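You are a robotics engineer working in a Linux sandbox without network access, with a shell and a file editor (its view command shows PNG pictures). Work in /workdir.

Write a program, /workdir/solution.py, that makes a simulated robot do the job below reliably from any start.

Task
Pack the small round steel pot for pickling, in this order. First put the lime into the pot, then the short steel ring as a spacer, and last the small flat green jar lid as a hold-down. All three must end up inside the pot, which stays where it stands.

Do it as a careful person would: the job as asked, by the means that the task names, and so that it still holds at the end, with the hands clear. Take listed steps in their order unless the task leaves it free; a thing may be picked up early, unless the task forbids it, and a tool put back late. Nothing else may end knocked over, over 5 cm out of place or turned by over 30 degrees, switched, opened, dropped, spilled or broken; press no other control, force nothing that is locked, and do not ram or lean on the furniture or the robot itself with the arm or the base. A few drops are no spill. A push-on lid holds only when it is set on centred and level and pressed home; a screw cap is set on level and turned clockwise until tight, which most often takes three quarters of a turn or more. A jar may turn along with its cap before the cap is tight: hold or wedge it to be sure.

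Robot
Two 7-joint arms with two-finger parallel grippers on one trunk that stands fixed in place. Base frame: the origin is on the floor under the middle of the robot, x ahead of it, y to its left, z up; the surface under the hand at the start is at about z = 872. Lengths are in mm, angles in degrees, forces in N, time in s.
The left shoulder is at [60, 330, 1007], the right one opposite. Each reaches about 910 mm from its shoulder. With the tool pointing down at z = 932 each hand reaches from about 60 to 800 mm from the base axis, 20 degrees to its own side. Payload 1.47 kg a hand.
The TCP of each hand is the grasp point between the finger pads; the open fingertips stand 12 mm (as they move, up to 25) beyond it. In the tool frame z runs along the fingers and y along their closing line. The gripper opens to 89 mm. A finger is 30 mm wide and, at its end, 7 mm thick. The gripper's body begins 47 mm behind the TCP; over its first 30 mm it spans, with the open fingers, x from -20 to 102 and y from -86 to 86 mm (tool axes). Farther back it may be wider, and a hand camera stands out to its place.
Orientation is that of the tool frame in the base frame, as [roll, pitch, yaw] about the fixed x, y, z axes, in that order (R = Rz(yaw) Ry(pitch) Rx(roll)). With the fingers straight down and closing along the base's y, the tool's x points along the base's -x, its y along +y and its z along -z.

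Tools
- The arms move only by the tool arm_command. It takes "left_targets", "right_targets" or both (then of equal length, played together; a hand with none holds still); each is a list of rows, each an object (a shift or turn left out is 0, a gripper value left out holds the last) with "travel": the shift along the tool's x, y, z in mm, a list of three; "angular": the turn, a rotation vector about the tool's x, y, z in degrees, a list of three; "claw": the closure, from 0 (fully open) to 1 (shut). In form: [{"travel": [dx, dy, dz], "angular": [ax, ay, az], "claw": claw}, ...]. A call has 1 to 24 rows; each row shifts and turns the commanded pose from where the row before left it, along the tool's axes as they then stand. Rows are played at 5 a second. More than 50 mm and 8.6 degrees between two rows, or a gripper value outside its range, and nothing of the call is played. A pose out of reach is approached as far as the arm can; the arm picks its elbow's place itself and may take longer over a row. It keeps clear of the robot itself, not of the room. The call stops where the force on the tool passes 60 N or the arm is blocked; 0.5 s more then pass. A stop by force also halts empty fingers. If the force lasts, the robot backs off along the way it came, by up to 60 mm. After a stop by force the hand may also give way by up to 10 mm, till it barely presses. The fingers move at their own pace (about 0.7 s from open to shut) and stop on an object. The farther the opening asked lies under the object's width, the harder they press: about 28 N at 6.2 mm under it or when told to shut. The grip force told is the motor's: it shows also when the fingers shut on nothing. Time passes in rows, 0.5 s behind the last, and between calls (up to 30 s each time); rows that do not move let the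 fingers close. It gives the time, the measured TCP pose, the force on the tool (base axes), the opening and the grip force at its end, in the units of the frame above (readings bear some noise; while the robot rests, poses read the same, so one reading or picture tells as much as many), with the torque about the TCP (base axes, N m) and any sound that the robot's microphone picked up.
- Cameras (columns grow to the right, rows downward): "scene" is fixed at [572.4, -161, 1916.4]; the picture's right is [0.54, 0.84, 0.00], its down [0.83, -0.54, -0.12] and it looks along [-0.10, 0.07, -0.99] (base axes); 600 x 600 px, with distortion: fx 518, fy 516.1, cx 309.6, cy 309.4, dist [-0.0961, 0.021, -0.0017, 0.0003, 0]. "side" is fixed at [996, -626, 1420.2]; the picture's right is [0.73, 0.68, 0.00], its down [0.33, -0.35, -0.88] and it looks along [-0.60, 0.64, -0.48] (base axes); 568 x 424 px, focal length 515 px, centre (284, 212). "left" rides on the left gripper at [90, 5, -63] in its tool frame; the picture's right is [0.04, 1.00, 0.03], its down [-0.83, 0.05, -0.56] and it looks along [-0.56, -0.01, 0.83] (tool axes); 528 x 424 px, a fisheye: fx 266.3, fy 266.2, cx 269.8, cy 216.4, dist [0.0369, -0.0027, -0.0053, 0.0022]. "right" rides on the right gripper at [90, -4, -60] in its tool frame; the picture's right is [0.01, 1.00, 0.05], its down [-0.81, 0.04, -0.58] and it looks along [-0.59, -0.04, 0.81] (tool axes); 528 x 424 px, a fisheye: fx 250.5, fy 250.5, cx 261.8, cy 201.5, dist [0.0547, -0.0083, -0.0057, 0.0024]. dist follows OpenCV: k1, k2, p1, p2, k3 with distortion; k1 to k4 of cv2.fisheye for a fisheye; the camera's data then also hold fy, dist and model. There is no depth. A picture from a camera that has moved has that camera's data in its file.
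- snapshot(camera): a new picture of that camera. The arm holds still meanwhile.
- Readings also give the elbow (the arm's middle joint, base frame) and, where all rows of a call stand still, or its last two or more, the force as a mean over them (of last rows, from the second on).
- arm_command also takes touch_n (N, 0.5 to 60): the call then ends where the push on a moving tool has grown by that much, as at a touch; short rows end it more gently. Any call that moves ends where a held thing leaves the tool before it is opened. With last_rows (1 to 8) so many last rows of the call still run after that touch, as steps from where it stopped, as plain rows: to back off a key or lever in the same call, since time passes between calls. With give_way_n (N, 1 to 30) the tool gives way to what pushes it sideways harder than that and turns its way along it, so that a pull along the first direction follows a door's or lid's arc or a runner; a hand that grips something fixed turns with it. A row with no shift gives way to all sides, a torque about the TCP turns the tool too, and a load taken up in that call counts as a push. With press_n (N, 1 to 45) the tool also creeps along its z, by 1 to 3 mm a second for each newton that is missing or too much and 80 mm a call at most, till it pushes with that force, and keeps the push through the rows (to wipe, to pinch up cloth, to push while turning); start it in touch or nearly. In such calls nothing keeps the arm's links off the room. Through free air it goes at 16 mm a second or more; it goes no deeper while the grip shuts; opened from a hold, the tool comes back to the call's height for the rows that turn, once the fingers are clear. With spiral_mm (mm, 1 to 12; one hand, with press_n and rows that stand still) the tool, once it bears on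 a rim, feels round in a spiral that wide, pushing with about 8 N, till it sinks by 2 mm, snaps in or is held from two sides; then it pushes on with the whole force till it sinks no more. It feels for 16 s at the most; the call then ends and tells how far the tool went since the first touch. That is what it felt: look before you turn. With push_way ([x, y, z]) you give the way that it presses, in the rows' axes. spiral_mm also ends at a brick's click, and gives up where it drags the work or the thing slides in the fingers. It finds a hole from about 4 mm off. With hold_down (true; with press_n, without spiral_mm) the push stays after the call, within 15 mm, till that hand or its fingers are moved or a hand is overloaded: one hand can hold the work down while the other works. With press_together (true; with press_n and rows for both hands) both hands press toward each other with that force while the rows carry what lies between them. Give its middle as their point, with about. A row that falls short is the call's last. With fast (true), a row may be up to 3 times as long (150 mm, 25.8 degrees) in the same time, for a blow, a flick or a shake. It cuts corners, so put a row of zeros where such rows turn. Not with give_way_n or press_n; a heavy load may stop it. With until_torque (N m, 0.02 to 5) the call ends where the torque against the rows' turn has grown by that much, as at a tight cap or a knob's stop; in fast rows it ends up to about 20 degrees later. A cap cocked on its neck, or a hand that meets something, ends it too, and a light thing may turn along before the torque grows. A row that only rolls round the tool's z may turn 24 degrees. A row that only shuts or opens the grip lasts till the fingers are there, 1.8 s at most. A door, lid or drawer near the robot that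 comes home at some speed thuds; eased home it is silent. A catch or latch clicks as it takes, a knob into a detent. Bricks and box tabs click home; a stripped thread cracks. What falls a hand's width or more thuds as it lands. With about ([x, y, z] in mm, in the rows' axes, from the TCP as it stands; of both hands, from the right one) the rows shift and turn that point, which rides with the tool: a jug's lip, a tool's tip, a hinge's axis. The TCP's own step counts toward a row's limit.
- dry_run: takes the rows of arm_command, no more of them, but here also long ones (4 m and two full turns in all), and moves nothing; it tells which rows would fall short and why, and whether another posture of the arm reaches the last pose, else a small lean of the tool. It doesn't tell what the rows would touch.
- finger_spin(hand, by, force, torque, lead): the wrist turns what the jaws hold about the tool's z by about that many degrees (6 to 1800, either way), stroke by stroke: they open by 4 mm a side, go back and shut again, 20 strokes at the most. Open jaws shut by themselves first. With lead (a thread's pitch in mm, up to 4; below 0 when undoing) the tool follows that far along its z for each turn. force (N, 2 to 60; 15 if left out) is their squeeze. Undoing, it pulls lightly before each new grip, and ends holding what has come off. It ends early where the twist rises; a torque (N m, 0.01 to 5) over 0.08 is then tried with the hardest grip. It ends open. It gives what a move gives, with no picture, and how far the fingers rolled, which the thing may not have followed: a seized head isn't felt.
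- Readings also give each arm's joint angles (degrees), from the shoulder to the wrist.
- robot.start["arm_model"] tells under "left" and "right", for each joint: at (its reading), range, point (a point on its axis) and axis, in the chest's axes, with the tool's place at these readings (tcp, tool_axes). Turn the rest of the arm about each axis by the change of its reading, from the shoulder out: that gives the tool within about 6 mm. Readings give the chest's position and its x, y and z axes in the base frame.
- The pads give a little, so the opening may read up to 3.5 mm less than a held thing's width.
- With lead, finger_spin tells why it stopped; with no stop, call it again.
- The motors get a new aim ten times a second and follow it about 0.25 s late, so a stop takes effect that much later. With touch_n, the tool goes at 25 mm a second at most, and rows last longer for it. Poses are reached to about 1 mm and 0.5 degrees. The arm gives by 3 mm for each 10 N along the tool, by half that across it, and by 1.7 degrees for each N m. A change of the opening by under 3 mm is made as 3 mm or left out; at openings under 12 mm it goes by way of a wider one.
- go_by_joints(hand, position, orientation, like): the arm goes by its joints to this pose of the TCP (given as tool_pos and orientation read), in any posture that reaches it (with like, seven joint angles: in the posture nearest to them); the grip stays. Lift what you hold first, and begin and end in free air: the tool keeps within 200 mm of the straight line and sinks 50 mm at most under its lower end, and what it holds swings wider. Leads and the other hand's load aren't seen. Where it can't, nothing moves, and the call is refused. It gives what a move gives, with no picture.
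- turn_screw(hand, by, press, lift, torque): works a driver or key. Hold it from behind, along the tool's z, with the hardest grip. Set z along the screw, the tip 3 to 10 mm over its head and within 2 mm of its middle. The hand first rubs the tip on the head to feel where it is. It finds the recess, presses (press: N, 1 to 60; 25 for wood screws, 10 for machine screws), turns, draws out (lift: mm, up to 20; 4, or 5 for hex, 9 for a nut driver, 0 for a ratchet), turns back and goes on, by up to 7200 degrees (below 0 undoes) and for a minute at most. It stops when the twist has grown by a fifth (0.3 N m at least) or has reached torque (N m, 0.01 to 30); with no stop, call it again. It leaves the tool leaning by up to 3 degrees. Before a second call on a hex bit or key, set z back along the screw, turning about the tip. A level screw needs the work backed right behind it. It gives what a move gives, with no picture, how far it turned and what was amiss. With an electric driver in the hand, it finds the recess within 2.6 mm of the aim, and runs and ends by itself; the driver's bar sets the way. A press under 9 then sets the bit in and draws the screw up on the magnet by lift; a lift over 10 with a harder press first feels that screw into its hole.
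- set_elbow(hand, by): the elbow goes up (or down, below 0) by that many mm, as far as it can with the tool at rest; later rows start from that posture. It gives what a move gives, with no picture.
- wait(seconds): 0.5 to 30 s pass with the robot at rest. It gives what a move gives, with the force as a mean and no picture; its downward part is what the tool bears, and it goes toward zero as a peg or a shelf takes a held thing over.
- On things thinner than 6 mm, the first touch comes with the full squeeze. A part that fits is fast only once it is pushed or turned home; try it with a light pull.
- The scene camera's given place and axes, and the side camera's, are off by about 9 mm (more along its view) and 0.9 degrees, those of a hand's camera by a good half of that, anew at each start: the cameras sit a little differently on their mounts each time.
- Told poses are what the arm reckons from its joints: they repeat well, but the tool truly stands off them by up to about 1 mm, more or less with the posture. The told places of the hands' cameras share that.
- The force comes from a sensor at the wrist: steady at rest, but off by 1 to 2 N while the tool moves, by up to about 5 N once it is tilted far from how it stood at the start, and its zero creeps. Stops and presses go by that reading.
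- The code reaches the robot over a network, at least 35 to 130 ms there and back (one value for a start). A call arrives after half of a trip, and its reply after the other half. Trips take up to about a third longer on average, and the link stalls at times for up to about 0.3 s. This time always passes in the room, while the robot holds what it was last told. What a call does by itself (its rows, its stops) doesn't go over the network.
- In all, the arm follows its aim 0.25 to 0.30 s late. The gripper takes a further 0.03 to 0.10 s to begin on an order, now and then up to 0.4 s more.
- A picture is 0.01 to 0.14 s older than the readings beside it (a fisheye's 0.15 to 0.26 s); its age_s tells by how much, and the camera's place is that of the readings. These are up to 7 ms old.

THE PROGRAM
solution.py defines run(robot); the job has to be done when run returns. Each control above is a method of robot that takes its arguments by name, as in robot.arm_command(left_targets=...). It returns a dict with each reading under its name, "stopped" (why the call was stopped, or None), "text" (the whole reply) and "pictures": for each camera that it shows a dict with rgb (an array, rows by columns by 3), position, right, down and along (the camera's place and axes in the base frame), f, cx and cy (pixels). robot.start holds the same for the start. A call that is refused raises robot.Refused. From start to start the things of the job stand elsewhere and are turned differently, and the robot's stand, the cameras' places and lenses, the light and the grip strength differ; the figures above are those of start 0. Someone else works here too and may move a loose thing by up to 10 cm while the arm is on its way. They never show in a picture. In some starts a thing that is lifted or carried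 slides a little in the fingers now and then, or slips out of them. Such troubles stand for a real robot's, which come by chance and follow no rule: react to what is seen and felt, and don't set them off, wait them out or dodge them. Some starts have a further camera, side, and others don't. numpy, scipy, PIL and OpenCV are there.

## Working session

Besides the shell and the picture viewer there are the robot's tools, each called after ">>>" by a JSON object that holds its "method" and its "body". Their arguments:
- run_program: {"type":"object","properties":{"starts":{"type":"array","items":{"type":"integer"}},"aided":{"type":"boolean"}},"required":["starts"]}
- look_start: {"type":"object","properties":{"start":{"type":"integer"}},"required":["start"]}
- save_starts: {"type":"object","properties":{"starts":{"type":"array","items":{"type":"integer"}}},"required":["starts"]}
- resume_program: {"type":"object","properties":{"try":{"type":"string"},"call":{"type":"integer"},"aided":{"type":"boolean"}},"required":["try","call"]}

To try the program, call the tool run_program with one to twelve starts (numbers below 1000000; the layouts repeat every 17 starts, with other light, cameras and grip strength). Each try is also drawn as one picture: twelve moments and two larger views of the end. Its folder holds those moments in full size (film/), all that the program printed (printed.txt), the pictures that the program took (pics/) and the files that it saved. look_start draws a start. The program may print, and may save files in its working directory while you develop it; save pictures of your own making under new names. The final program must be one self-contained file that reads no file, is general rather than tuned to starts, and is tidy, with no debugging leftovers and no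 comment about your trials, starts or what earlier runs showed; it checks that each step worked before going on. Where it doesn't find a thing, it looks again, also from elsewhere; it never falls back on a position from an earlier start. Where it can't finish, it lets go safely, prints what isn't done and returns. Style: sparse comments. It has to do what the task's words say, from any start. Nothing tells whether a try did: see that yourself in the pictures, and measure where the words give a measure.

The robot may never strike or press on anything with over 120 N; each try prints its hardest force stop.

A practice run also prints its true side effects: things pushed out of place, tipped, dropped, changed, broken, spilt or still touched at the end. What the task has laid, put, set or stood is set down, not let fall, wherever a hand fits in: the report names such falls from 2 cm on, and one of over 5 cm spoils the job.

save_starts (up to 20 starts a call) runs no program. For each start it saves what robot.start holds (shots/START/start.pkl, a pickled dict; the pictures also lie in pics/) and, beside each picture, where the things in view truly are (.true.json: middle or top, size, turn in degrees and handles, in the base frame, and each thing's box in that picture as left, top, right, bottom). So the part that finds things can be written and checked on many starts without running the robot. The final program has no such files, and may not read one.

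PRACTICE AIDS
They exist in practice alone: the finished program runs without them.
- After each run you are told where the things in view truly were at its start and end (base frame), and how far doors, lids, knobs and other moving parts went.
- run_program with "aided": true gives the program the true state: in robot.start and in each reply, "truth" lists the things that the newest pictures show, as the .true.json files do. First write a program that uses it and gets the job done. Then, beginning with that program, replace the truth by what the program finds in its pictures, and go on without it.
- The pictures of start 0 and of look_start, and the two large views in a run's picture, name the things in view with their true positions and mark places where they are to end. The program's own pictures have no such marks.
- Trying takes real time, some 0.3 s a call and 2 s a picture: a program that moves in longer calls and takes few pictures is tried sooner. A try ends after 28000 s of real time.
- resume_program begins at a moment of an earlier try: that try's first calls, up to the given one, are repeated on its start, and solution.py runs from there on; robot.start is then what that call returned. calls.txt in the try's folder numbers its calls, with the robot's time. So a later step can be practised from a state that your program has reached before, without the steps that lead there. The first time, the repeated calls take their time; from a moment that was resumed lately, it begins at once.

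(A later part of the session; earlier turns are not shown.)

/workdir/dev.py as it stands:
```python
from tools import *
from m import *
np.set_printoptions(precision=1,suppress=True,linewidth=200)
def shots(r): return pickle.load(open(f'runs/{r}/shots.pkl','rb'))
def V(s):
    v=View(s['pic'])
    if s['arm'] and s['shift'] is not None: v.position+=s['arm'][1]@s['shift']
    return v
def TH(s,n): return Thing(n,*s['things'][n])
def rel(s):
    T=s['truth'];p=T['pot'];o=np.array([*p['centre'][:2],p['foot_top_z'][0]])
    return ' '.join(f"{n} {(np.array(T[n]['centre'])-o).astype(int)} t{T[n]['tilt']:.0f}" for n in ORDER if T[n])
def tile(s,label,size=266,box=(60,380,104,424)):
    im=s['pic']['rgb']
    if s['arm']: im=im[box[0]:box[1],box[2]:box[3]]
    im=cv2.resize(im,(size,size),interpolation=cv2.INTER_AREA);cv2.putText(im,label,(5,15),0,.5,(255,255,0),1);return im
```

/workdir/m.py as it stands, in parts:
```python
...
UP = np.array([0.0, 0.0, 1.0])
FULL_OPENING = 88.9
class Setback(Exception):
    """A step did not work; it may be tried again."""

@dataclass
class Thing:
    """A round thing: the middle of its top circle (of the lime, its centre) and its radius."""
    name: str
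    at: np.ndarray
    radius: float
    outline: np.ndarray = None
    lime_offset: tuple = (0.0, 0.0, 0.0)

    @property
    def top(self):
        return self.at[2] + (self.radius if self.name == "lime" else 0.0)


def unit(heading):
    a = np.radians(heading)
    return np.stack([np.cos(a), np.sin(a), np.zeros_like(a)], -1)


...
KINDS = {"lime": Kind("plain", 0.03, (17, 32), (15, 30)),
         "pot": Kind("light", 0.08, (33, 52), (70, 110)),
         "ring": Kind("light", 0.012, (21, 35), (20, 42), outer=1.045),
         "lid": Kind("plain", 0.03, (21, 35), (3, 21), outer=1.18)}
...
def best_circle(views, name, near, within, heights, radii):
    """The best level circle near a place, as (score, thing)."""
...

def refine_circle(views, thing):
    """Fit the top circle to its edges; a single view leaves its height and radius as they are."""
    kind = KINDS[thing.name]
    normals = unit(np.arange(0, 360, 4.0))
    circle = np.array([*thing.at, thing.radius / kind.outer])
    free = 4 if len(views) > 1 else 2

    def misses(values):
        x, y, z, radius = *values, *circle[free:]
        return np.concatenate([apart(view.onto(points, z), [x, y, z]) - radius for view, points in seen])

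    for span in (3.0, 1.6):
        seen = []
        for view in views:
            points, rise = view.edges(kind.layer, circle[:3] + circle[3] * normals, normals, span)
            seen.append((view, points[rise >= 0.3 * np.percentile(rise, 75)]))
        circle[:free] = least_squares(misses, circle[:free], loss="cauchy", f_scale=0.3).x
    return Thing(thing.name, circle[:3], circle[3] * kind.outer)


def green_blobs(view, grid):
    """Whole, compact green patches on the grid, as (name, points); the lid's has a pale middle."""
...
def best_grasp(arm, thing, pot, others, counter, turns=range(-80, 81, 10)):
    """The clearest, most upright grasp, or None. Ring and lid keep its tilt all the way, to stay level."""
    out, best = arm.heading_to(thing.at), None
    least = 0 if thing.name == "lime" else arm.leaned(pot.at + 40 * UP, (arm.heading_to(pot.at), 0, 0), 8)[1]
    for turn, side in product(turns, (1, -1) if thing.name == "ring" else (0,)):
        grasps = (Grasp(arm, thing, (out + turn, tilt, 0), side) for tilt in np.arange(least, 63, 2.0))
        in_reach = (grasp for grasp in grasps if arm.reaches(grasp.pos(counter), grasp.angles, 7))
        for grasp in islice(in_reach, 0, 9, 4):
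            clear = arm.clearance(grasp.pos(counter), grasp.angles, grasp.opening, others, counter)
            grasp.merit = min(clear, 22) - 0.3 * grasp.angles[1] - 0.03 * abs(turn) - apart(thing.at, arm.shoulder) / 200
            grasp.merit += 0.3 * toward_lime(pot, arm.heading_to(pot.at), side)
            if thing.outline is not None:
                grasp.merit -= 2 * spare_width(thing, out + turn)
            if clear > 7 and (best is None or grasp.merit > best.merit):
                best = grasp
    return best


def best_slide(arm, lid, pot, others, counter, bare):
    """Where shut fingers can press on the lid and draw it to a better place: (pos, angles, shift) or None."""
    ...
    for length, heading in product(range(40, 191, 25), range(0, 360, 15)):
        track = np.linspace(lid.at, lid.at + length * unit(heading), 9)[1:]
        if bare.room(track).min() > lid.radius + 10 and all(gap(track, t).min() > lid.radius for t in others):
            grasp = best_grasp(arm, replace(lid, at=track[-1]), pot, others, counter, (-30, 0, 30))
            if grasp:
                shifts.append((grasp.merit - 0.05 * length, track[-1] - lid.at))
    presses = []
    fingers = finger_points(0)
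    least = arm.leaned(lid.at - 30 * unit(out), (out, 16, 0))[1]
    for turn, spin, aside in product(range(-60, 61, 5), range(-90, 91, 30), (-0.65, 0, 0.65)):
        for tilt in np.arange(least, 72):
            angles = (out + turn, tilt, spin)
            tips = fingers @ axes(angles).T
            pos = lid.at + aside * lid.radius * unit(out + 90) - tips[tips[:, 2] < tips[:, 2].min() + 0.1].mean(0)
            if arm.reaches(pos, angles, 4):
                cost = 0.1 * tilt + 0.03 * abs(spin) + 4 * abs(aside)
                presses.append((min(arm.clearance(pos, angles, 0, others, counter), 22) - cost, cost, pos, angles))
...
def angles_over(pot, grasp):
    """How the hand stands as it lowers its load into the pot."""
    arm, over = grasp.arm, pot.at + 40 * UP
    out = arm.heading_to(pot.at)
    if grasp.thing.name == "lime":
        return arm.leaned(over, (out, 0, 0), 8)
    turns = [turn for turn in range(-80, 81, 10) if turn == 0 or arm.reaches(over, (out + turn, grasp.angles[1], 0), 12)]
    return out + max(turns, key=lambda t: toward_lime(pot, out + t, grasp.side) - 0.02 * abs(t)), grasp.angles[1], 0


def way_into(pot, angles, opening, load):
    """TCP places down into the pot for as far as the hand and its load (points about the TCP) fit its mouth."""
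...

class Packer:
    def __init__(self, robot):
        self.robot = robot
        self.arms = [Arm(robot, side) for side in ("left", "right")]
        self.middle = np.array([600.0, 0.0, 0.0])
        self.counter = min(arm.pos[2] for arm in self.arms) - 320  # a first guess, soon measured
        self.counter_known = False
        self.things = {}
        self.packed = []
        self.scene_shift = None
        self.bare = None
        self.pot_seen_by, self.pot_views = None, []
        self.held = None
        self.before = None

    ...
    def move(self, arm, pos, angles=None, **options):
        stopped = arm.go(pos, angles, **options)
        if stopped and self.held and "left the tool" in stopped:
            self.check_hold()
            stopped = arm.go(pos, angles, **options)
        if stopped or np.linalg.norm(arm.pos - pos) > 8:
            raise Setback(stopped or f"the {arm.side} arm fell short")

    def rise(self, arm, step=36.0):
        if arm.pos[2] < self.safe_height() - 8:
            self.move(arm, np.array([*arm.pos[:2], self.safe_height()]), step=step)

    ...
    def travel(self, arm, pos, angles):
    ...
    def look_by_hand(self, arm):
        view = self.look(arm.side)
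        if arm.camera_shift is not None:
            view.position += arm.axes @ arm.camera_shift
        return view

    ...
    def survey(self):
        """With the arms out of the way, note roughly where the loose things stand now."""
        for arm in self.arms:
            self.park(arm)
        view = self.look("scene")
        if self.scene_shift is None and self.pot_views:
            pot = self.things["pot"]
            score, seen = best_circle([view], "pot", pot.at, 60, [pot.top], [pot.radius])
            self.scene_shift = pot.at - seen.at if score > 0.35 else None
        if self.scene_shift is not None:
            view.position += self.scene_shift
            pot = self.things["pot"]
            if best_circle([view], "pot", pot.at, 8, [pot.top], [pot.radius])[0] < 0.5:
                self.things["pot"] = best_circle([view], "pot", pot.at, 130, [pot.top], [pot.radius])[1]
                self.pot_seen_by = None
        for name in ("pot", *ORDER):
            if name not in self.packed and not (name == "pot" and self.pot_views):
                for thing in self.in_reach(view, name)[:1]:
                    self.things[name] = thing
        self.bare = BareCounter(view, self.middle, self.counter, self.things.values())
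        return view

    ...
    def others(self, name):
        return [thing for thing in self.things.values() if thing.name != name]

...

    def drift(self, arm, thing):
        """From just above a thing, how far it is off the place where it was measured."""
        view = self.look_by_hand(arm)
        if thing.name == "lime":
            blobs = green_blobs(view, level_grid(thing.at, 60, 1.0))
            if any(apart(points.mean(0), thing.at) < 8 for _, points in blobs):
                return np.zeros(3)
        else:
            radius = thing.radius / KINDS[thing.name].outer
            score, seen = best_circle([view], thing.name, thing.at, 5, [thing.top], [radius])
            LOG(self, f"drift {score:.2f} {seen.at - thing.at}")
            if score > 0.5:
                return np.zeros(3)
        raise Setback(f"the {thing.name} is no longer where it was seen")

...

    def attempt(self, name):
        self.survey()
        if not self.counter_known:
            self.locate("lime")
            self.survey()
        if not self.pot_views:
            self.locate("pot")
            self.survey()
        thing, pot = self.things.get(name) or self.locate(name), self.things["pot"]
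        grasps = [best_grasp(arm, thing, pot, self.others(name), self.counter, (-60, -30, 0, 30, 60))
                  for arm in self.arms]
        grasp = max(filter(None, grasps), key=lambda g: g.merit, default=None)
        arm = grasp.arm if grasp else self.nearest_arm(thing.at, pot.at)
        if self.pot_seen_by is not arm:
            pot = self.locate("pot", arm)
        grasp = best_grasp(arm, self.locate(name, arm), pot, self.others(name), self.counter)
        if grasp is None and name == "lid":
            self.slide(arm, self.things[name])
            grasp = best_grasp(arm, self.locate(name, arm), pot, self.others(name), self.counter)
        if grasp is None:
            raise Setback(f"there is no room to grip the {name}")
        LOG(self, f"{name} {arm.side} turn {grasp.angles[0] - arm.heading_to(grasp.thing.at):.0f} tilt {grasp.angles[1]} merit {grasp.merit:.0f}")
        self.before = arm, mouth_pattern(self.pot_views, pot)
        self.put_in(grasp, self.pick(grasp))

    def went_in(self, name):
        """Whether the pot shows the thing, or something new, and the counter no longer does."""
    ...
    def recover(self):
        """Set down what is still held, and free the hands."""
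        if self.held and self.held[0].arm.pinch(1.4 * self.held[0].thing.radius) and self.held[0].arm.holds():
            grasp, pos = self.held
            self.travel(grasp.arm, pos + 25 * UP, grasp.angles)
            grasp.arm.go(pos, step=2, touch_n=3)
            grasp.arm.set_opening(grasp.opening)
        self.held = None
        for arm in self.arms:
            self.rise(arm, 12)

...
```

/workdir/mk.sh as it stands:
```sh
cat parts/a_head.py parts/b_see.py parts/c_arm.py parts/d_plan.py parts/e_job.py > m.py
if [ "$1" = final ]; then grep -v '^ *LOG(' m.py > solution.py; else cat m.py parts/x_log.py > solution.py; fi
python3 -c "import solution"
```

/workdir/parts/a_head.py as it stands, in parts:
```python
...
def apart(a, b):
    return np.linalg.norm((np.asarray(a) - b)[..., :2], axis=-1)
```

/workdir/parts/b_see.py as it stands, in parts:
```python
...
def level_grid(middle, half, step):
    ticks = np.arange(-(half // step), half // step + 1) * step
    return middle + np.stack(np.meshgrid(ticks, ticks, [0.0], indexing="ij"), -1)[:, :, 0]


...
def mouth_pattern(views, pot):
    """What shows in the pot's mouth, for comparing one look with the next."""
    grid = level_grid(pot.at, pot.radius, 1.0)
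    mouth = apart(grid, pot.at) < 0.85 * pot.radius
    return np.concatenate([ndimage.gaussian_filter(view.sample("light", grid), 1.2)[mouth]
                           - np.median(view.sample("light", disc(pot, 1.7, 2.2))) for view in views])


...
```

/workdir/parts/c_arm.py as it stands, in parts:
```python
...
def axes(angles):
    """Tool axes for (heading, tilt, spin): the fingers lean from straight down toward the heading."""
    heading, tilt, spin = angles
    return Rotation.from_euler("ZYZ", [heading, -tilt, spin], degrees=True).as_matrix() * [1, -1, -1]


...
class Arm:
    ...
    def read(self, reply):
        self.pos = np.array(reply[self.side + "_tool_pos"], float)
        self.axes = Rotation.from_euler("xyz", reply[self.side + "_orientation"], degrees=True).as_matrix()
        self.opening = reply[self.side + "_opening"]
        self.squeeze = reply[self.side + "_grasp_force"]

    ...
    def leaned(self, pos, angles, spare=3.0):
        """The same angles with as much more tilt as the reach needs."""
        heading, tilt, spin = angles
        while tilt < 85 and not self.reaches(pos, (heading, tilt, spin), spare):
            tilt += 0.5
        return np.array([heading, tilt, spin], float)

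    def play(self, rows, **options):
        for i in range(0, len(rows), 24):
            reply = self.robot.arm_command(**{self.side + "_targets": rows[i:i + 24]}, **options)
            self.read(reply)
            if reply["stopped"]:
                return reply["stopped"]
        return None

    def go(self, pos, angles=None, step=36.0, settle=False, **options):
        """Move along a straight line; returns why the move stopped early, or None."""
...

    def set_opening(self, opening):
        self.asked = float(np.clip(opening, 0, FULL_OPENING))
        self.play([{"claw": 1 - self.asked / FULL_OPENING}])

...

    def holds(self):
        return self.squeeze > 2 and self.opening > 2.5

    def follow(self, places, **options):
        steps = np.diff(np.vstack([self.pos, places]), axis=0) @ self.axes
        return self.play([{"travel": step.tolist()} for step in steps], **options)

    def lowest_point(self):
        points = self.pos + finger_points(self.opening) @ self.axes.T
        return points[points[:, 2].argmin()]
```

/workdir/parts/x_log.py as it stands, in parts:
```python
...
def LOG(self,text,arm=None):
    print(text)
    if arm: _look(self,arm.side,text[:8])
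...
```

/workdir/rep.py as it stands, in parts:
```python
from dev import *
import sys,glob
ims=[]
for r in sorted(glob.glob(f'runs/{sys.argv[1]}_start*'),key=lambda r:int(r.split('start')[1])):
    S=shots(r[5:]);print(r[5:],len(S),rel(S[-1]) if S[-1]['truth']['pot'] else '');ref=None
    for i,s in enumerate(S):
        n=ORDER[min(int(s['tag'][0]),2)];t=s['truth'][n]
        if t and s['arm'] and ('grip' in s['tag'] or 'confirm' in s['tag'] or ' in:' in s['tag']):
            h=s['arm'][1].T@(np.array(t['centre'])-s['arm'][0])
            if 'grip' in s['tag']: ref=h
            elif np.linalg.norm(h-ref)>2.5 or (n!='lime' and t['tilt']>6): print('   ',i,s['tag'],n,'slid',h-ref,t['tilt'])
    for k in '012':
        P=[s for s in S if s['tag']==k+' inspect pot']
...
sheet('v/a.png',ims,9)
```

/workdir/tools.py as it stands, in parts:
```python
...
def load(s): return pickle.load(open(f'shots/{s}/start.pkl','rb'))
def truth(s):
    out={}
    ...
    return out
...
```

>>> {"method": "run_program", "body": {"starts": [0,1,2,3,9,12,14,16], "aided": true}}

```text
start 0: the program crashed; ended at 231 s after 132 calls; force stops 0; side effects: none; picture: runs/015_start0/film.png
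truly, at the start (base frame, mm): lime middle [365.0, -244.0, 892.0], turned -124.0 degrees; steel grease pot middle [614.0, -190.0, 914.0], turned -153.0 degrees; biscuit ring middle [698.0, 124.0, 887.0], turned 166.0 degrees; jar lid middle [782.0, -72.0, 878.0], turned 75.0 degrees; soap pump middle [431.0, 401.0, 1029.0], slid to -0.0 (shut 0.0, open 15.0)
truly, at the end (base frame, mm): lime middle [614.0, -196.0, 896.0], turned -161.0 degrees; steel grease pot middle [615.0, -189.0, 914.0], turned -152.0 degrees; biscuit ring middle [613.0, -195.0, 920.0], turned 132.0 degrees; jar lid middle [620.0, -178.0, 937.0], turned 72.0 degrees; soap pump middle [431.0, 401.0, 1029.0], slid to -0.0 (shut 0.0, open 15.0); hand soap dispenser middle [420.0, 404.0, 937.0], turned 92.0 degrees; waffle maker plug middle [353.0, 642.0, 953.0], turned 93.0 degrees; disposal button middle [853.0, -391.0, 881.0], slid to -0.0 (shut 0.0, open 5.0); waffle maker cord middle [429.0, 622.0, 884.0]; waffle maker lid middle [616.0, 550.0, 959.0], turned to -0.0 degrees (shut 0.0, open 100.0)
truly, parts that move: soap pump slides from 0 (shut) to 15 (open) mm: -0 at the start, -0 to -0 on the way, -0 at the end; waffle maker lid turns from 0 (shut) to 100 (open) degrees: -0 at the start, -0 to -0 on the way, -0 at the end; disposal button slides from 0 (shut) to 5 (open) mm: -0 at the start, -0 to -0 on the way, -0 at the end; salad spinner crank turns from 0 (shut) to 360 (open) degrees: 0 at the start, 0 to 0 on the way, 0 at the end; salad spinner basket turns from 0 (shut) to 360 (open) degrees: -0 at the start, -0 to -0 on the way, -0 at the end; cutlery cabinet upper drawer slides from 0 (shut) to 428 (open) mm: 59.4 at the start, 59.4 to 59.4 on the way, 59.4 at the end
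lime right turn 30 tilt 0.0 merit 19
grip 46.2 6.0
lime in: width 46.2 squeeze 5.4 way 25 short 1.5 aside [0. 0.] tip 8.3 None
ring left turn 0 tilt 18.5 merit 15
drift 0.64 [2. 3. 0.]
grip 8.8 27.4
ring in: width 8.5 squeeze 28.3 way 25 short -0.4 aside [-6. -7.] tip 17.0 None
changed 0.32
lid right turn 0 tilt 16.0 merit 13
drift 0.98 [0. 0. 0.]
grip 60.9 27.2
lid in: width 60.9 squeeze 28.0 way 9 short -0.7 aside [0. 0.] tip 0.6 None
Traceback (most recent call last):
  File "solution.py", line 990, in run
    try: _run(robot)
         ~~~~^^^^^^^
  File "solution.py", line 965, in run
    done = all(packer.pack(name) for name in ORDER)
  File "solution.py", line 965, in <genexpr>
    done = all(packer.pack(name) for name in ORDER)
               ~~~~~~~~~~~^^^^^^
  File "solution.py", line 949, in pack
    if self.try_to(self.went_in, name):
       ~~~~~~~~~~~^^^^^^^^^^^^^^^^^^^^
  File "solution.py", line 957, in try_to
    return step(*arguments)
  File "solution.py", line 929, in went_in
    changed = np.mean(abs(mouth_pattern(self.pot_views, pot) - pattern) > 0.25)
                          ~~~~~~~~~~~~~~~~~~~~~~~~~~~~~~~~~~~^~~~~~~~~
ValueError: operands could not be broadcast together with shapes (7138,) (7090,)

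start 1: the program crashed; ended at 157 s after 80 calls; force stops 0; side effects: none; picture: runs/015_start1/film.png
truly, at the start (base frame, mm): lime middle [468.0, -15.0, 892.0], turned 165.0 degrees; steel grease pot middle [711.0, -115.0, 914.0], turned 161.0 degrees; biscuit ring middle [422.0, 127.0, 887.0], turned -173.0 degrees; jar lid middle [819.0, -118.0, 877.0], turned 90.0 degrees; soap pump middle [551.0, 383.0, 1030.0], slid to -0.0 (shut 0.0, open 15.0); hand soap dispenser middle [547.0, 393.0, 937.0], turned 43.0 degrees
truly, at the end (base frame, mm): lime middle [704.0, -105.0, 896.0], turned 142.0 degrees; steel grease pot middle [711.0, -116.0, 914.0], turned 162.0 degrees; biscuit ring middle [705.0, -105.0, 918.0], turned 148.0 degrees; jar lid middle [819.0, -118.0, 877.0], turned 90.0 degrees; soap pump middle [551.0, 383.0, 1030.0], slid to -0.0 (shut 0.0, open 15.0); disposal button middle [864.0, -430.0, 880.0], slid to -0.0 (shut 0.0, open 5.0); hand soap dispenser middle [547.0, 393.0, 937.0], turned 43.0 degrees; dishwasher program dial middle [374.0, 75.0, 765.0], turned to 0.0 degrees (shut 0.0, open 240.0); batter jug middle [807.0, 314.0, 933.0], turned -23.0 degrees
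truly, parts that move: soap pump slides from 0 (shut) to 15 (open) mm: -0 at the start, -0 to -0 on the way, -0 at the end; dishwasher program dial turns from 0 (shut) to 240 (open) degrees: 0 at the start, 0 to 0 on the way, 0 at the end; disposal button slides from 0 (shut) to 5 (open) mm: -0 at the start, -0 to -0 on the way, -0 at the end
lime right turn -40 tilt 0.0 merit 18
grip 46.4 11.0
lime in: width 46.4 squeeze 11.2 way 25 short 1.0 aside [0. 0.] tip 8.9 None
ring right turn 0 tilt 2.5 merit 19
drift 0.65 [-1.  1.  0.]
grip 8.4 27.4
ring in: width 8.4 squeeze 27.6 way 40 short 1.9 aside [-2.  9.] tip 37.7 None
Traceback (most recent call last):
  File "solution.py", line 990, in run
    try: _run(robot)
         ~~~~^^^^^^^
  File "solution.py", line 965, in run
    done = all(packer.pack(name) for name in ORDER)
  File "solution.py", line 965, in <genexpr>
    done = all(packer.pack(name) for name in ORDER)
               ~~~~~~~~~~~^^^^^^
  File "solution.py", line 949, in pack
    if self.try_to(self.went_in, name):
       ~~~~~~~~~~~^^^^^^^^^^^^^^^^^^^^
  File "solution.py", line 957, in try_to
    return step(*arguments)
  File "solution.py", line 929, in went_in
    changed = np.mean(abs(mouth_pattern(self.pot_views, pot) - pattern) > 0.25)
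                          ~~~~~~~~~~~~~~~~~~~~~~~~~~~~~~~~~~~^~~~~~~~~
ValueError: operands could not be broadcast together with shapes (7138,) (7154,)

start 2: the program crashed; ended at 188 s after 90 calls; force stops 0; side effects: none; picture: runs/015_start2/film.png
truly, at the start (base frame, mm): lime middle [791.0, 84.0, 1005.0], turned -147.0 degrees; steel grease pot middle [595.0, 110.0, 1030.0], turned -92.0 degrees; biscuit ring middle [478.0, 224.0, 999.0], turned 112.0 degrees; jar lid middle [914.0, 148.0, 989.0], turned 78.0 degrees
truly, at the end (base frame, mm): lime middle [587.0, 116.0, 1010.0], turned 164.0 degrees; steel grease pot middle [595.0, 111.0, 1030.0], turned -92.0 degrees; biscuit ring middle [585.0, 113.0, 1029.0], turned 35.0 degrees; jar lid middle [914.0, 148.0, 989.0], turned 78.0 degrees
truly, parts that move: soap pump slides from 0 (shut) to 17 (open) mm: -0 at the start, -0 to -0 on the way, -0 at the end; disposal button slides from 0 (shut) to 5 (open) mm: -0 at the start, -0 to -0 on the way, -0 at the end; tap lever turns from 0 (shut) to 48 (open) degrees: -0 at the start, -0 to -0 on the way, -0 at the end; tap temperature dial turns from 0 (shut) to 80 (open) degrees: 0 at the start, 0 to 0 on the way, 0 at the end; kitchen tap spout turns from -75 (shut) to 12 (open) degrees: 0 at the start, 0 to 0 on the way, 0 at the end
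lime left turn 50 tilt 36.0 merit 4
grip 51.3 8.7
lime in: width 51.3 squeeze 8.3 way 44 short -2.4 aside [0. 0.] tip 42.7 None
ring left turn 0 tilt 0.0 merit 20
drift 0.75 [-3. -1.  0.]
grip 8.2 20.7
ring in: width 8.2 squeeze 20.8 way 38 short 1.7 aside [-9.  0.] tip 37.9 None
Traceback (most recent call last):
  File "solution.py", line 990, in run
    try: _run(robot)
         ~~~~^^^^^^^
  File "solution.py", line 965, in run
    done = all(packer.pack(name) for name in ORDER)
  File "solution.py", line 965, in <genexpr>
    done = all(packer.pack(name) for name in ORDER)
               ~~~~~~~~~~~^^^^^^
  File "solution.py", line 949, in pack
    if self.try_to(self.went_in, name):
       ~~~~~~~~~~~^^^^^^^^^^^^^^^^^^^^
  File "solution.py", line 957, in try_to
    return step(*arguments)
  File "solution.py", line 929, in went_in
    changed = np.mean(abs(mouth_pattern(self.pot_views, pot) - pattern) > 0.25)
                          ~~~~~~~~~~~~~~~~~~~~~~~~~~~~~~~~~~~^~~~~~~~~
ValueError: operands could not be broadcast together with shapes (9026,) (9090,)

start 3: the program crashed; ended at 166 s after 88 calls; force stops 0; side effects: none; picture: runs/015_start3/film.png
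truly, at the start (base frame, mm): lime middle [580.0, 32.0, 881.0], turned -51.0 degrees; steel grease pot middle [608.0, -97.0, 903.0], turned 90.0 degrees; biscuit ring middle [478.0, 167.0, 876.0], turned -176.0 degrees; jar lid middle [780.0, -37.0, 867.0], turned 75.0 degrees; soap pump middle [427.0, 481.0, 1016.0], slid to -0.0 (shut 0.0, open 15.0); hand soap dispenser middle [419.0, 487.0, 925.0], turned 76.0 degrees
truly, at the end (base frame, mm): lime middle [613.0, -100.0, 885.0], turned -84.0 degrees; steel grease pot middle [607.0, -95.0, 903.0], turned 89.0 degrees; biscuit ring middle [613.0, -107.0, 894.0], turned 168.0 degrees; jar lid middle [780.0, -37.0, 867.0], turned 75.0 degrees; soap pump middle [427.0, 481.0, 1016.0], slid to -0.0 (shut 0.0, open 15.0); hand soap dispenser middle [419.0, 487.0, 925.0], turned 76.0 degrees; waffle maker plug middle [376.0, 692.0, 941.0], turned 91.0 degrees; disposal button middle [834.0, -341.0, 870.0], slid to -0.0 (shut 0.0, open 5.0)
truly, parts that move: soap pump slides from 0 (shut) to 15 (open) mm: -0 at the start, -0 to -0 on the way, -0 at the end; disposal button slides from 0 (shut) to 5 (open) mm: -0 at the start, -0 to -0 on the way, -0 at the end; waffle maker lid turns from 0 (shut) to 100 (open) degrees: -0 at the start, -0 to -0 on the way, -0 at the end; cutlery cabinet upper drawer slides from 0 (shut) to 421 (open) mm: 56.6 at the start, 56.6 to 56.6 on the way, 56.6 at the end
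lime left turn -10 tilt 0.0 merit 16
grip 44.8 12.2
lime in: width 44.8 squeeze 11.9 way 24 short 1.0 aside [0. 0.] tip 8.4 None
ring right turn 0 tilt 0.0 merit 21
drift 0.80 [0. 0. 0.]
grip 8.4 27.5
ring in: width 8.4 squeeze 28.0 way 39 short -0.1 aside [ 6. -7.] tip 39.7 None
Traceback (most recent call last):
  File "solution.py", line 990, in run
    try: _run(robot)
         ~~~~^^^^^^^
  File "solution.py", line 965, in run
    done = all(packer.pack(name) for name in ORDER)
  File "solution.py", line 965, in <genexpr>
    done = all(packer.pack(name) for name in ORDER)
               ~~~~~~~~~~~^^^^^^
  File "solution.py", line 949, in pack
    if self.try_to(self.went_in, name):
       ~~~~~~~~~~~^^^^^^^^^^^^^^^^^^^^
  File "solution.py", line 957, in try_to
    return step(*arguments)
  File "solution.py", line 929, in went_in
    changed = np.mean(abs(mouth_pattern(self.pot_views, pot) - pattern) > 0.25)
                          ~~~~~~~~~~~~~~~~~~~~~~~~~~~~~~~~~~~^~~~~~~~~
ValueError: operands could not be broadcast together with shapes (7010,) (6778,)

start 9: the program crashed; ended at 155 s after 85 calls; force stops 0; side effects: none; picture: runs/015_start9/film.png
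truly, at the start (base frame, mm): lime middle [455.0, -315.0, 992.0], turned -138.0 degrees; steel grease pot middle [799.0, -66.0, 1016.0], turned 71.0 degrees; biscuit ring middle [685.0, -18.0, 985.0], turned 178.0 degrees; jar lid middle [936.0, -243.0, 975.0], turned 92.0 degrees; soap pump middle [632.0, 232.0, 1146.0], slid to -0.0 (shut 0.0, open 17.0); hand soap dispenser middle [620.0, 235.0, 1041.0], turned 97.0 degrees
truly, at the end (base frame, mm): lime middle [815.0, -58.0, 996.0], turned -166.0 degrees; steel grease pot middle [799.0, -66.0, 1016.0], turned 71.0 degrees; biscuit ring middle [785.0, -74.0, 1004.0], turned 122.0 degrees; jar lid middle [936.0, -243.0, 975.0], turned 92.0 degrees; soap pump middle [632.0, 232.0, 1146.0], slid to -0.0 (shut 0.0, open 17.0); hand soap dispenser middle [620.0, 235.0, 1041.0], turned 97.0 degrees; waffle maker plug middle [454.0, 555.0, 1060.0], turned 94.0 degrees; batter jug middle [911.0, 276.0, 1038.0], turned 16.0 degrees; waffle maker cord middle [540.0, 534.0, 982.0]
truly, parts that move: soap pump slides from 0 (shut) to 17 (open) mm: -0 at the start, -0 to -0 on the way, -0 at the end; dishwasher start button slides from 0 (shut) to 2 (open) mm: -0 at the start, -0 to -0 on the way, -0 at the end; dishwasher program dial turns from 0 (shut) to 240 (open) degrees: 0 at the start, 0 to 0 on the way, 0 at the end
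lime right turn 40 tilt 0.0 merit 19
grip 51.3 7.4
lime in: width 45.5 squeeze 9.3 way 36 short -0.8 aside [9. 3.] tip 34.3 None
ring right turn 0 tilt 33.5 merit 9
drift 0.79 [-3.  0.  0.]
grip 8.4 23.1
ring in: width 6.8 squeeze 23.1 way 36 short 10.6 aside [ 7. -7.] tip 22.3 stopped in row 7 (ri
Traceback (most recent call last):
  File "solution.py", line 990, in run
    try: _run(robot)
         ~~~~^^^^^^^
  File "solution.py", line 965, in run
    done = all(packer.pack(name) for name in ORDER)
  File "solution.py", line 965, in <genexpr>
    done = all(packer.pack(name) for name in ORDER)
               ~~~~~~~~~~~^^^^^^
  File "solution.py", line 949, in pack
    if self.try_to(self.went_in, name):
       ~~~~~~~~~~~^^^^^^^^^^^^^^^^^^^^
  File "solution.py", line 957, in try_to
    return step(*arguments)
  File "solution.py", line 929, in went_in
    changed = np.mean(abs(mouth_pattern(self.pot_views, pot) - pattern) > 0.25)
                          ~~~~~~~~~~~~~~~~~~~~~~~~~~~~~~~~~~~^~~~~~~~~
ValueError: operands could not be broadcast together with shapes (8986,) (8970,)

start 12: the program crashed; ended at 145 s after 79 calls; force stops 0; side effects: none; picture: runs/015_start12/film.png
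truly, at the start (base frame, mm): lime middle [615.0, -165.0, 867.0], turned -30.0 degrees; steel grease pot middle [721.0, -145.0, 889.0], turned -101.0 degrees; biscuit ring middle [680.0, 86.0, 862.0], turned -28.0 degrees; jar lid middle [847.0, -16.0, 853.0], turned 87.0 degrees; dishwasher program dial middle [408.0, 153.0, 743.0], turned to 0.0 degrees (shut 0.0, open 240.0)
truly, at the end (base frame, mm): lime middle [727.0, -158.0, 871.0], turned -18.0 degrees; steel grease pot middle [721.0, -144.0, 889.0], turned -99.0 degrees; biscuit ring middle [725.0, -156.0, 892.0], turned -49.0 degrees; jar lid middle [847.0, -16.0, 853.0], turned 87.0 degrees; disposal button middle [888.0, -341.0, 856.0], slid to -0.0 (shut 0.0, open 5.0); soap pump middle [674.0, 462.0, 1002.0], slid to -0.0 (shut 0.0, open 15.0)
truly, parts that move: dishwasher program dial turns from 0 (shut) to 240 (open) degrees: 0 at the start, 0 to 0 on the way, 0 at the end; soap pump slides from 0 (shut) to 15 (open) mm: -0 at the start, -0 to -0 on the way, -0 at the end; disposal button slides from 0 (shut) to 5 (open) mm: -0 at the start, -0 to -0 on the way, -0 at the end; salad spinner crank turns from 0 (shut) to 360 (open) degrees: -0 at the start, -0 to -0 on the way, -0 at the end; salad spinner basket turns from 0 (shut) to 360 (open) degrees: -0 at the start, -0 to -0 on the way, -0 at the end
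lime right turn -40 tilt 16.0 merit 11
grip 45.2 6.4
lime in: width 44.8 squeeze 5.1 way 24 short 0.4 aside [0. 0.] tip 9.1 None
ring right turn 0 tilt 9.0 merit 17
drift 0.90 [-1.  1.  0.]
grip 8.8 28.1
ring in: width 8.8 squeeze 27.8 way 39 short 1.1 aside [ 3. -9.] tip 38.7 None
Traceback (most recent call last):
  File "solution.py", line 990, in run
    try: _run(robot)
         ~~~~^^^^^^^
  File "solution.py", line 965, in run
    done = all(packer.pack(name) for name in ORDER)
  File "solution.py", line 965, in <genexpr>
    done = all(packer.pack(name) for name in ORDER)
               ~~~~~~~~~~~^^^^^^
  File "solution.py", line 949, in pack
    if self.try_to(self.went_in, name):
       ~~~~~~~~~~~^^^^^^^^^^^^^^^^^^^^
  File "solution.py", line 957, in try_to
    return step(*arguments)
  File "solution.py", line 929, in went_in
    changed = np.mean(abs(mouth_pattern(self.pot_views, pot) - pattern) > 0.25)
                          ~~~~~~~~~~~~~~~~~~~~~~~~~~~~~~~~~~~^~~~~~~~~
ValueError: operands could not be broadcast together with shapes (6850,) (6914,)

start 14: the program crashed; ended at 150 s after 80 calls; force stops 0; side effects: none; picture: runs/015_start14/film.png
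truly, at the start (base frame, mm): lime middle [695.0, -489.0, 1006.0], turned 137.0 degrees; steel grease pot middle [798.0, -335.0, 1031.0], turned 16.0 degrees; biscuit ring middle [859.0, -221.0, 1000.0], turned -172.0 degrees; jar lid middle [931.0, -300.0, 989.0], turned 90.0 degrees; soap pump middle [644.0, 324.0, 1159.0], slid to -0.0 (shut 0.0, open 17.0); dishwasher program dial middle [422.0, -94.0, 864.0], turned to 0.0 degrees (shut 0.0, open 240.0)
truly, at the end (base frame, mm): lime middle [809.0, -323.0, 1010.0], turned 169.0 degrees; steel grease pot middle [797.0, -334.0, 1031.0], turned 16.0 degrees; biscuit ring middle [783.0, -342.0, 1018.0], turned 124.0 degrees; jar lid middle [931.0, -300.0, 989.0], turned 90.0 degrees; soap pump middle [644.0, 324.0, 1159.0], slid to -0.0 (shut 0.0, open 17.0); disposal button middle [978.0, -648.0, 993.0], slid to -0.0 (shut 0.0, open 5.0); hand soap dispenser middle [632.0, 322.0, 1056.0], turned 119.0 degrees
truly, parts that move: soap pump slides from 0 (shut) to 17 (open) mm: -0 at the start, -0 to -0 on the way, -0 at the end; dishwasher program dial turns from 0 (shut) to 240 (open) degrees: 0 at the start, 0 to 0 on the way, 0 at the end; disposal button slides from 0 (shut) to 5 (open) mm: -0 at the start, -0 to -0 on the way, -0 at the end
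lime right turn -10 tilt 0.0 merit 17
grip 50.4 7.2
lime in: width 50.0 squeeze 5.9 way 39 short -0.9 aside [8. 0.] tip 38.0 None
ring right turn 0 tilt 31.5 merit 7
drift 0.70 [ 1. -1.  0.]
grip 7.6 28.2
ring in: width 6.4 squeeze 25.8 way 39 short 17.9 aside [ 7. -7.] tip 17.1 stopped in row 6 (ri
Traceback (most recent call last):
  File "solution.py", line 990, in run
    try: _run(robot)
         ~~~~^^^^^^^
  File "solution.py", line 965, in run
    done = all(packer.pack(name) for name in ORDER)
  File "solution.py", line 965, in <genexpr>
    done = all(packer.pack(name) for name in ORDER)
               ~~~~~~~~~~~^^^^^^
  File "solution.py", line 949, in pack
    if self.try_to(self.went_in, name):
       ~~~~~~~~~~~^^^^^^^^^^^^^^^^^^^^
  File "solution.py", line 957, in try_to
    return step(*arguments)
  File "solution.py", line 929, in went_in
    changed = np.mean(abs(mouth_pattern(self.pot_views, pot) - pattern) > 0.25)
                          ~~~~~~~~~~~~~~~~~~~~~~~~~~~~~~~~~~~^~~~~~~~~
ValueError: operands could not be broadcast together with shapes (8938,) (8954,)

start 16: the program crashed; ended at 164 s after 86 calls; force stops 0; side effects: none; picture: runs/015_start16/film.png
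truly, at the start (base frame, mm): lime middle [528.0, -226.0, 978.0], turned -158.0 degrees; steel grease pot middle [732.0, -30.0, 1002.0], turned 88.0 degrees; biscuit ring middle [759.0, 83.0, 972.0], turned 113.0 degrees; jar lid middle [890.0, -34.0, 962.0], turned 89.0 degrees; soap pump middle [547.0, 491.0, 1129.0], slid to -0.0 (shut 0.0, open 17.0); dishwasher program dial middle [373.0, 134.0, 838.0], turned to 0.0 degrees (shut 0.0, open 240.0); hand soap dispenser middle [536.0, 496.0, 1027.0], turned 84.0 degrees
truly, at the end (base frame, mm): lime middle [740.0, -23.0, 982.0], turned -163.0 degrees; steel grease pot middle [731.0, -31.0, 1002.0], turned 89.0 degrees; biscuit ring middle [739.0, -27.0, 1001.0], turned 156.0 degrees; jar lid middle [890.0, -34.0, 962.0], turned 89.0 degrees
truly, parts that move: soap pump slides from 0 (shut) to 17 (open) mm: -0 at the start, -0 to -0 on the way, -0 at the end; dishwasher program dial turns from 0 (shut) to 240 (open) degrees: 0 at the start, 0 to 0 on the way, 0 at the end; disposal button slides from 0 (shut) to 5 (open) mm: -0 at the start, -0 to -0 on the way, -0 at the end
lime right turn 10 tilt 0.0 merit 18
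grip 49.1 20.4
lime in: width 48.9 squeeze 11.6 way 38 short 1.0 aside [6. 3.] tip 34.2 None
ring left turn -50 tilt 27.0 merit 10
drift 0.68 [2. 1. 0.]
grip 9.2 23.0
ring in: width 9.2 squeeze 22.8 way 36 short -1.1 aside [9. 5.] tip 34.0 None
Traceback (most recent call last):
  File "solution.py", line 990, in run
    try: _run(robot)
         ~~~~^^^^^^^
  File "solution.py", line 965, in run
    done = all(packer.pack(name) for name in ORDER)
  File "solution.py", line 965, in <genexpr>
    done = all(packer.pack(name) for name in ORDER)
               ~~~~~~~~~~~^^^^^^
  File "solution.py", line 949, in pack
    if self.try_to(self.went_in, name):
       ~~~~~~~~~~~^^^^^^^^^^^^^^^^^^^^
  File "solution.py", line 957, in try_to
    return step(*arguments)
  File "solution.py", line 929, in went_in
    changed = np.mean(abs(mouth_pattern(self.pot_views, pot) - pattern) > 0.25)
                          ~~~~~~~~~~~~~~~~~~~~~~~~~~~~~~~~~~~^~~~~~~~~
ValueError: operands could not be broadcast together with shapes (8618,) (8562,)
```

```bash
cd /workdir && python3 - <<'E'
p='parts/b_see.py';s=open(p).read()
s=s.replace('''    grid = level_grid(pot.at, pot.radius, 1.0)
    mouth = apart(grid, pot.at) < 0.85 * pot.radius
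''','''    cells = level_grid(np.zeros(3), 40, 1.0)
    grid, mouth = pot.at + cells * pot.radius / 40, apart(cells, 0) < 34
''')
open(p,'w').write(s)
E
sh mk.sh; python3 rep.py 015; python3 - <<'E'
from dev import *
for r in (3,9,14,16):
    S=shots(f'015_start{r}')
    for i,s in enumerate(S):
        if s['tag'].startswith(('0 lime in','1 conf','1 ring in')): print(r,i,s['tag'],rel(s)[:52])
T=truth(2)
import json,glob
for s in range(17):
    T=truth(s);z0=T['steel grease pot']['foot_top_z'][0]
    print(s,{k:(np.array(t['centre'])-[0,0,z0]).astype(int).tolist() for k,t in T.items() if 'tap' in k or 'pump' in k})
E
```

```text
015_start0 42 lime [-1 -7 24] t18 ring [-2 -6 48] t8 lid [ 5 11 65] t8
    22 1 confirm_pot ring slid [2.1 0.6 1.7] 9
    23 1 ring in: ring slid [1.9 0.2 1.4] 9
015_start1 24 lime [-7 11 24] t71 ring [-6 11 46] t0 lid [108  -2   5] t0
015_start2 29 lime [-8  5 27] t11 ring [-10   2  46] t10 lid [319  37   6] t0
015_start3 28 lime [ 6 -5 23] t71 ring [  6 -12  32] t40 lid [173  58   5] t0
015_start9 24 lime [16  8 27] t18 ring [-14  -8  35] t90 lid [ 137 -177    6] t0
    11 0 confirm_pot lime slid [-0.2 -2.3 13.9] 48
    12 0 lime in: lime slid [ 0.3 -2.8 14.2] 48
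015_start12 24 lime [  6 -14  23] t71 ring [  4 -12  44] t4 lid [126 128   5] t0
015_start14 24 lime [12 11 26] t18 ring [-14  -8  34] t90 lid [134  34   5] t0
    11 0 confirm_pot lime slid [-0.7 -0.2  2.5] 28
    20 1 confirm_pot ring slid [-2.5  2.1 -0.5] 7
    21 1 ring in: ring slid [-6.6  3.   0. ] 11
015_start16 26 lime [ 9  8 26] t18 ring [ 8  4 45] t11 lid [159  -3   6] t0
3 14 0 lime in: lime [-1  1 80] t16 ring [-130  264   14] t0 lid [17
3 24 1 confirm_pot lime [ 6 -7 23] t71 ring [-29 -46 128] t1 lid [172  
3 25 1 ring in: lime [ 6 -7 23] t71 ring [ 6 -6 45] t0 lid [172  60 
9 12 0 lime in: lime [16  7 57] t48 ring [-114   48   16] t0 lid [ 1
9 20 1 confirm_pot lime [17  8 27] t20 ring [-61 -51 134] t3 lid [ 137 
9 21 1 ring in: lime [17  8 27] t19 ring [ 3 -8 71] t4 lid [ 137 -17
14 12 0 lime in: lime [ 7  1 62] t27 ring [ 61 114  16] t0 lid [133  
14 20 1 confirm_pot lime [10 10 26] t18 ring [-49 -62 132] t7 lid [134  
14 21 1 ring in: lime [11  9 26] t15 ring [  3 -12  73] t11 lid [134 
16 12 0 lime in: lime [ 8  2 65] t30 ring [ 27 113  16] t0 lid [158  
16 22 1 confirm_pot lime [ 8  8 26] t18 ring [-46  55 134] t2 lid [158  
16 23 1 ring in: lime [ 8  8 26] t18 ring [ 8  4 59] t2 lid [158  -4 
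0 {'soap pump': [431, 401, 157]}
1 {'soap pump': [551, 383, 158]}
2 {}
3 {'soap pump': [427, 481, 154]}
4 {'soap pump': [498, 324, 156]}
5 {'soap pump': [415, 364, 160]}
6 {'soap pump': [419, 405, 155]}
7 {}
8 {'soap pump': [481, 501, 160]}
9 {'soap pump': [632, 232, 177]}
10 {'soap pump': [445, 514, 155]}
11 {}
12 {}
13 {'soap pump': [408, 491, 159]}
14 {'soap pump': [644, 324, 175]}
15 {'soap pump': [475, 421, 156]}
16 {'soap pump': [547, 491, 173]}
```

View /workdir/v/a.png

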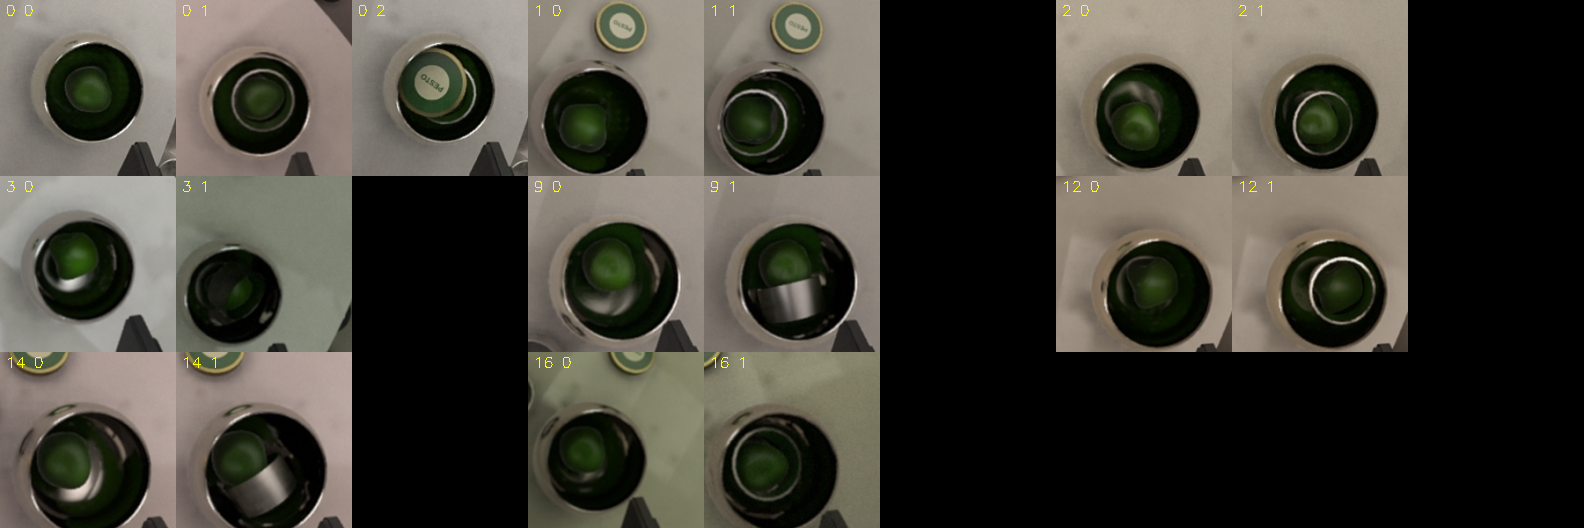

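```bash
cd /workdir && python3 - <<'E'
p='parts/c_arm.py';s=open(p).read()
a=s.index("    def set_opening(");b=s.index("    def holds(")
s=s[:a]+'''    def set_opening(self, *openings):
        openings = np.clip(openings, 0, FULL_OPENING).tolist()
        self.asked = openings[-1]
        self.play([{"claw": 1 - opening / FULL_OPENING} for opening in openings])

    def pinch(self, least, force=2.5):
        """Shut in the smallest steps, so as not to crush; False if nothing is met down to `least`."""
        while self.squeeze < force:
            if self.asked < least:
                return False
            if self.squeeze < 2.5:
                self.set_opening(self.asked - 3.05)
            else:  # the jaws make no step under 3 mm, so a finer one goes by way of a step back
                self.set_opening(self.asked + 3.05, self.asked - 1.3)
        return self.opening > 2.5

'''+s[s.index("    def follow("):]
open(p,'w').write(s)

p='parts/d_plan.py';s=open(p).read()
s=s.replace('''"""The clearest, most upright grasp, or None. Ring and lid keep its tilt all the way, to stay level."""''','''"""The clearest, most upright grasp, or None. The load stays level, so the tilt must suit the pot too."""''')
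s=s.replace('''least = 0 if thing.name == "lime" else arm.leaned(''','''least = arm.leaned(''')
s=s.replace("grasp.merit += 0.3 * toward_lime","grasp.merit += 0.8 * toward_lime")
s=s.replace('''    if grasp.thing.name == "lime":
        return arm.leaned(over, (out, 0, 0), 8)
''','')
open(p,'w').write(s)

p='parts/e_job.py';s=open(p).read()
a=s.index("    def drift(");b=s.index("    def attempt(")
s=s[:a]+'''    def hover(self, arm, thing, pos, angles):
        """Go to just above pos, and make sure that the thing is still there."""
        self.travel(arm, pos + 45 * UP, angles)
        view = self.look_by_hand(arm)
        if thing.name == "lime":
            blobs = green_blobs(view, level_grid(thing.at, 60, 1.0))
            there = any(apart(points.mean(0), thing.at) < 8 for _, points in blobs)
        else:
            there = known_circle(view, thing, 5)[0] > 0.5
        if not there:
            raise Setback(f"the {thing.name} is no longer where it was seen")

    def touch_down(self, arm, pos, level):
        """Lower the hand through pos until the fingers touch, as they should near the level."""
        touched = arm.go(pos + 7 * UP, step=5, touch_n=3.5) or arm.go(pos - 12 * UP, step=1.5, touch_n=2.5)
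        found = arm.lowest_point()[2]
        LOG(self, f"touch {found - level:.1f}")
        if not touched or abs(found - level) > 7:
            raise Setback("the fingers did not touch down where expected")
        return found

    def slide(self, arm, lid):
        plan = best_slide(arm, lid, self.things["pot"], self.others("lid"), self.counter, self.bare)
        if plan is None:
            raise Setback("the lid can be neither gripped nor slid")
        pos, angles, shift = plan
        LOG(self, f"slide {np.array(angles)} {shift}")
        self.hover(arm, lid, pos, angles)
        arm.set_opening(0)
        self.touch_down(arm, pos, lid.top)
        self.move(arm, arm.pos + shift, step=7, press_n=3, push_way=(arm.axes.T @ -UP).tolist())
        self.move(arm, arm.pos + 30 * UP, step=10)
        self.things["lid"] = replace(lid, at=lid.at + shift)

    def pick(self, grasp):
        arm, thing = grasp.arm, grasp.thing
        pos = grasp.pos(self.counter)
        arm.set_opening(grasp.opening)
        self.hover(arm, thing, pos, grasp.angles)
        if thing.name == "lid":
            self.counter = self.touch_down(arm, pos, self.counter)
            self.move(arm, grasp.pos(self.counter))
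        else:
            self.move(arm, pos, step=5, touch_n=3.5)
        arm.set_opening(0 if thing.name == "ring" else 2 * thing.radius + 5)
        if not arm.pinch(1.4 * thing.radius, force=8):
            arm.set_opening(grasp.opening)
            raise Setback(f"the grip missed the {thing.name}")
        if thing.name == "lid":
            arm.set_opening(arm.asked - 3.05)
        LOG(self, f"grip {arm.opening} {arm.squeeze}", arm)
        self.load = Load(grasp, arm.pos, arm.axes.T @ (thing.at - arm.pos))
        self.move(arm, arm.pos + 40 * UP, step=6)
        self.check_hold()

    def check_hold(self):
        if not self.load.is_held():
            raise Setback(f"the {self.load.thing.name} slipped out")

    def put_in(self, grasp):
        arm, name, pot = grasp.arm, grasp.thing.name, self.things["pot"]
        angles = angles_over(pot, grasp)
        self.travel(arm, pot.at + 70 * UP - (50 + 0.9 * angles[1]) * unit(angles[0]), angles)
        self.check_hold()
        view = self.look_by_hand(arm)
        if known_circle(view, pot, 5)[0] < 0.5:
            raise Setback("the pot is no longer where it was seen")
        thing = self.load.thing
        if name == "lid":
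            score, thing = known_circle(view, thing, 15, np.arange(-12, 6, 1.5))
            LOG(self, f"held lid {score:.2f} {thing.at - self.load.thing.at}")
            if score < 0.6:
                raise Setback("the lid has turned in the fingers")
        foot = thing.at - (grasp.thing.at[2] - self.counter) * UP - arm.pos
        width = arm.opening
        needed, release = {"lime": (2.2, 3.5), "ring": (5, 7), "lid": (10, 10)}[name]
        way = way_into(pot, angles, width + needed, foot + thing.radius * unit(np.arange(0, 360, 15.0)))
        self.travel(arm, way[0], angles)
        touched = arm.follow(way[1:], touch_n=3)
        LOG(self, f"{name} in: width {width:.1f} squeeze {arm.squeeze} short {arm.pos[2] - way[-1][2]:.1f} aside {(way[-1] - way[0])[:2]} lime {pot.lime_offset[:2]} tip {pot.top - arm.lowest_point()[2]:.1f} {touched and 'touch'}", arm)
        self.check_hold()
        if touched:
            if arm.pos[2] > way[-1][2] + 6 and arm.pos[2] + foot[2] > pot.top - 8:
                raise Setback(f"the {name} caught on the pot's rim")
            arm.go(arm.pos + 2.5 * UP)
        arm.set_opening(width + release)
        if name == "lime":
            arm.pinch(width - 2)  # wider fingers could jam in the mouth and lift the pot
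        self.move(arm, np.array([*arm.pos[:2], way[0][2]]), step=7)
        if name == "ring":
            arm.set_opening(0)
        if arm.pinch(arm.asked + 1):
            raise Setback(f"the {name} stayed in the fingers")
        self.load = None

'''+s[b:]
s=s.replace("        self.put_in(grasp, self.pick(grasp))\n","        self.pick(grasp)\n        self.put_in(grasp)\n")
a=s.index("        if self.held and self.held[0]");b=s.index("        for arm in self.arms:\n            self.rise(arm, 12)")
s=s[:a]+'''        if self.load and self.load.is_held():
            grasp, pos = self.load.grasp, self.load.taken_at
            self.travel(grasp.arm, pos + 30 * UP, grasp.angles)
            grasp.arm.go(pos, step=2, touch_n=3)
            grasp.arm.set_opening(grasp.opening)
        self.load = None
'''+s[b:]
s=s.replace("self.held","self.load")
s=s.replace('''best_circle([view], "pot", pot.at, 60, [pot.top], [pot.radius])''','known_circle(view, pot, 60)')
s=s.replace('''best_circle([view], "pot", pot.at, 8, [pot.top], [pot.radius])''','known_circle(view, pot, 8)')
s=s.replace('''best_circle([view], "pot", pot.at, 130, [pot.top], [pot.radius])''','known_circle(view, pot, 130)')
s=s.replace('''class Packer:
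''','''@dataclass
class Load:
    grasp: Grasp
    taken_at: np.ndarray
    in_hand: np.ndarray

    @property
    def thing(self):
        return replace(self.grasp.thing, at=self.grasp.arm.pos + self.grasp.arm.axes @ self.in_hand)

    def is_held(self):
        """Feel for the load; a grip that has gone slack is taken up."""
        return self.grasp.arm.pinch(1.4 * self.grasp.thing.radius)


class Packer:
''')
open(p,'w').write(s)

p='parts/b_see.py';s=open(p).read()
s=s.replace('''def refine_circle(views, thing):
    """Fit the top circle to its edges; a single view leaves its height and radius as they are."""''','''def known_circle(view, thing, within, lifts=(0.0,)):
    """Find a measured thing again in one view, as (score, thing)."""
    radius = thing.radius / KINDS[thing.name].outer
    return best_circle([view], thing.name, thing.at, within, thing.top + np.array(lifts), [radius])


def refine_circle(views, thing):
    """Fit the top circle to its edges in all the views."""''')
s=s.replace('''    free = 4 if len(views) > 1 else 2
''','').replace("x, y, z, radius = *values, *circle[free:]","x, y, z, radius = values").replace('circle[:free] = least_squares(misses, circle[:free],','circle = least_squares(misses, circle,')
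open(p,'w').write(s)
E
sh mk.sh; grep -n "holds()" m.py
```

```text
(no output)
```

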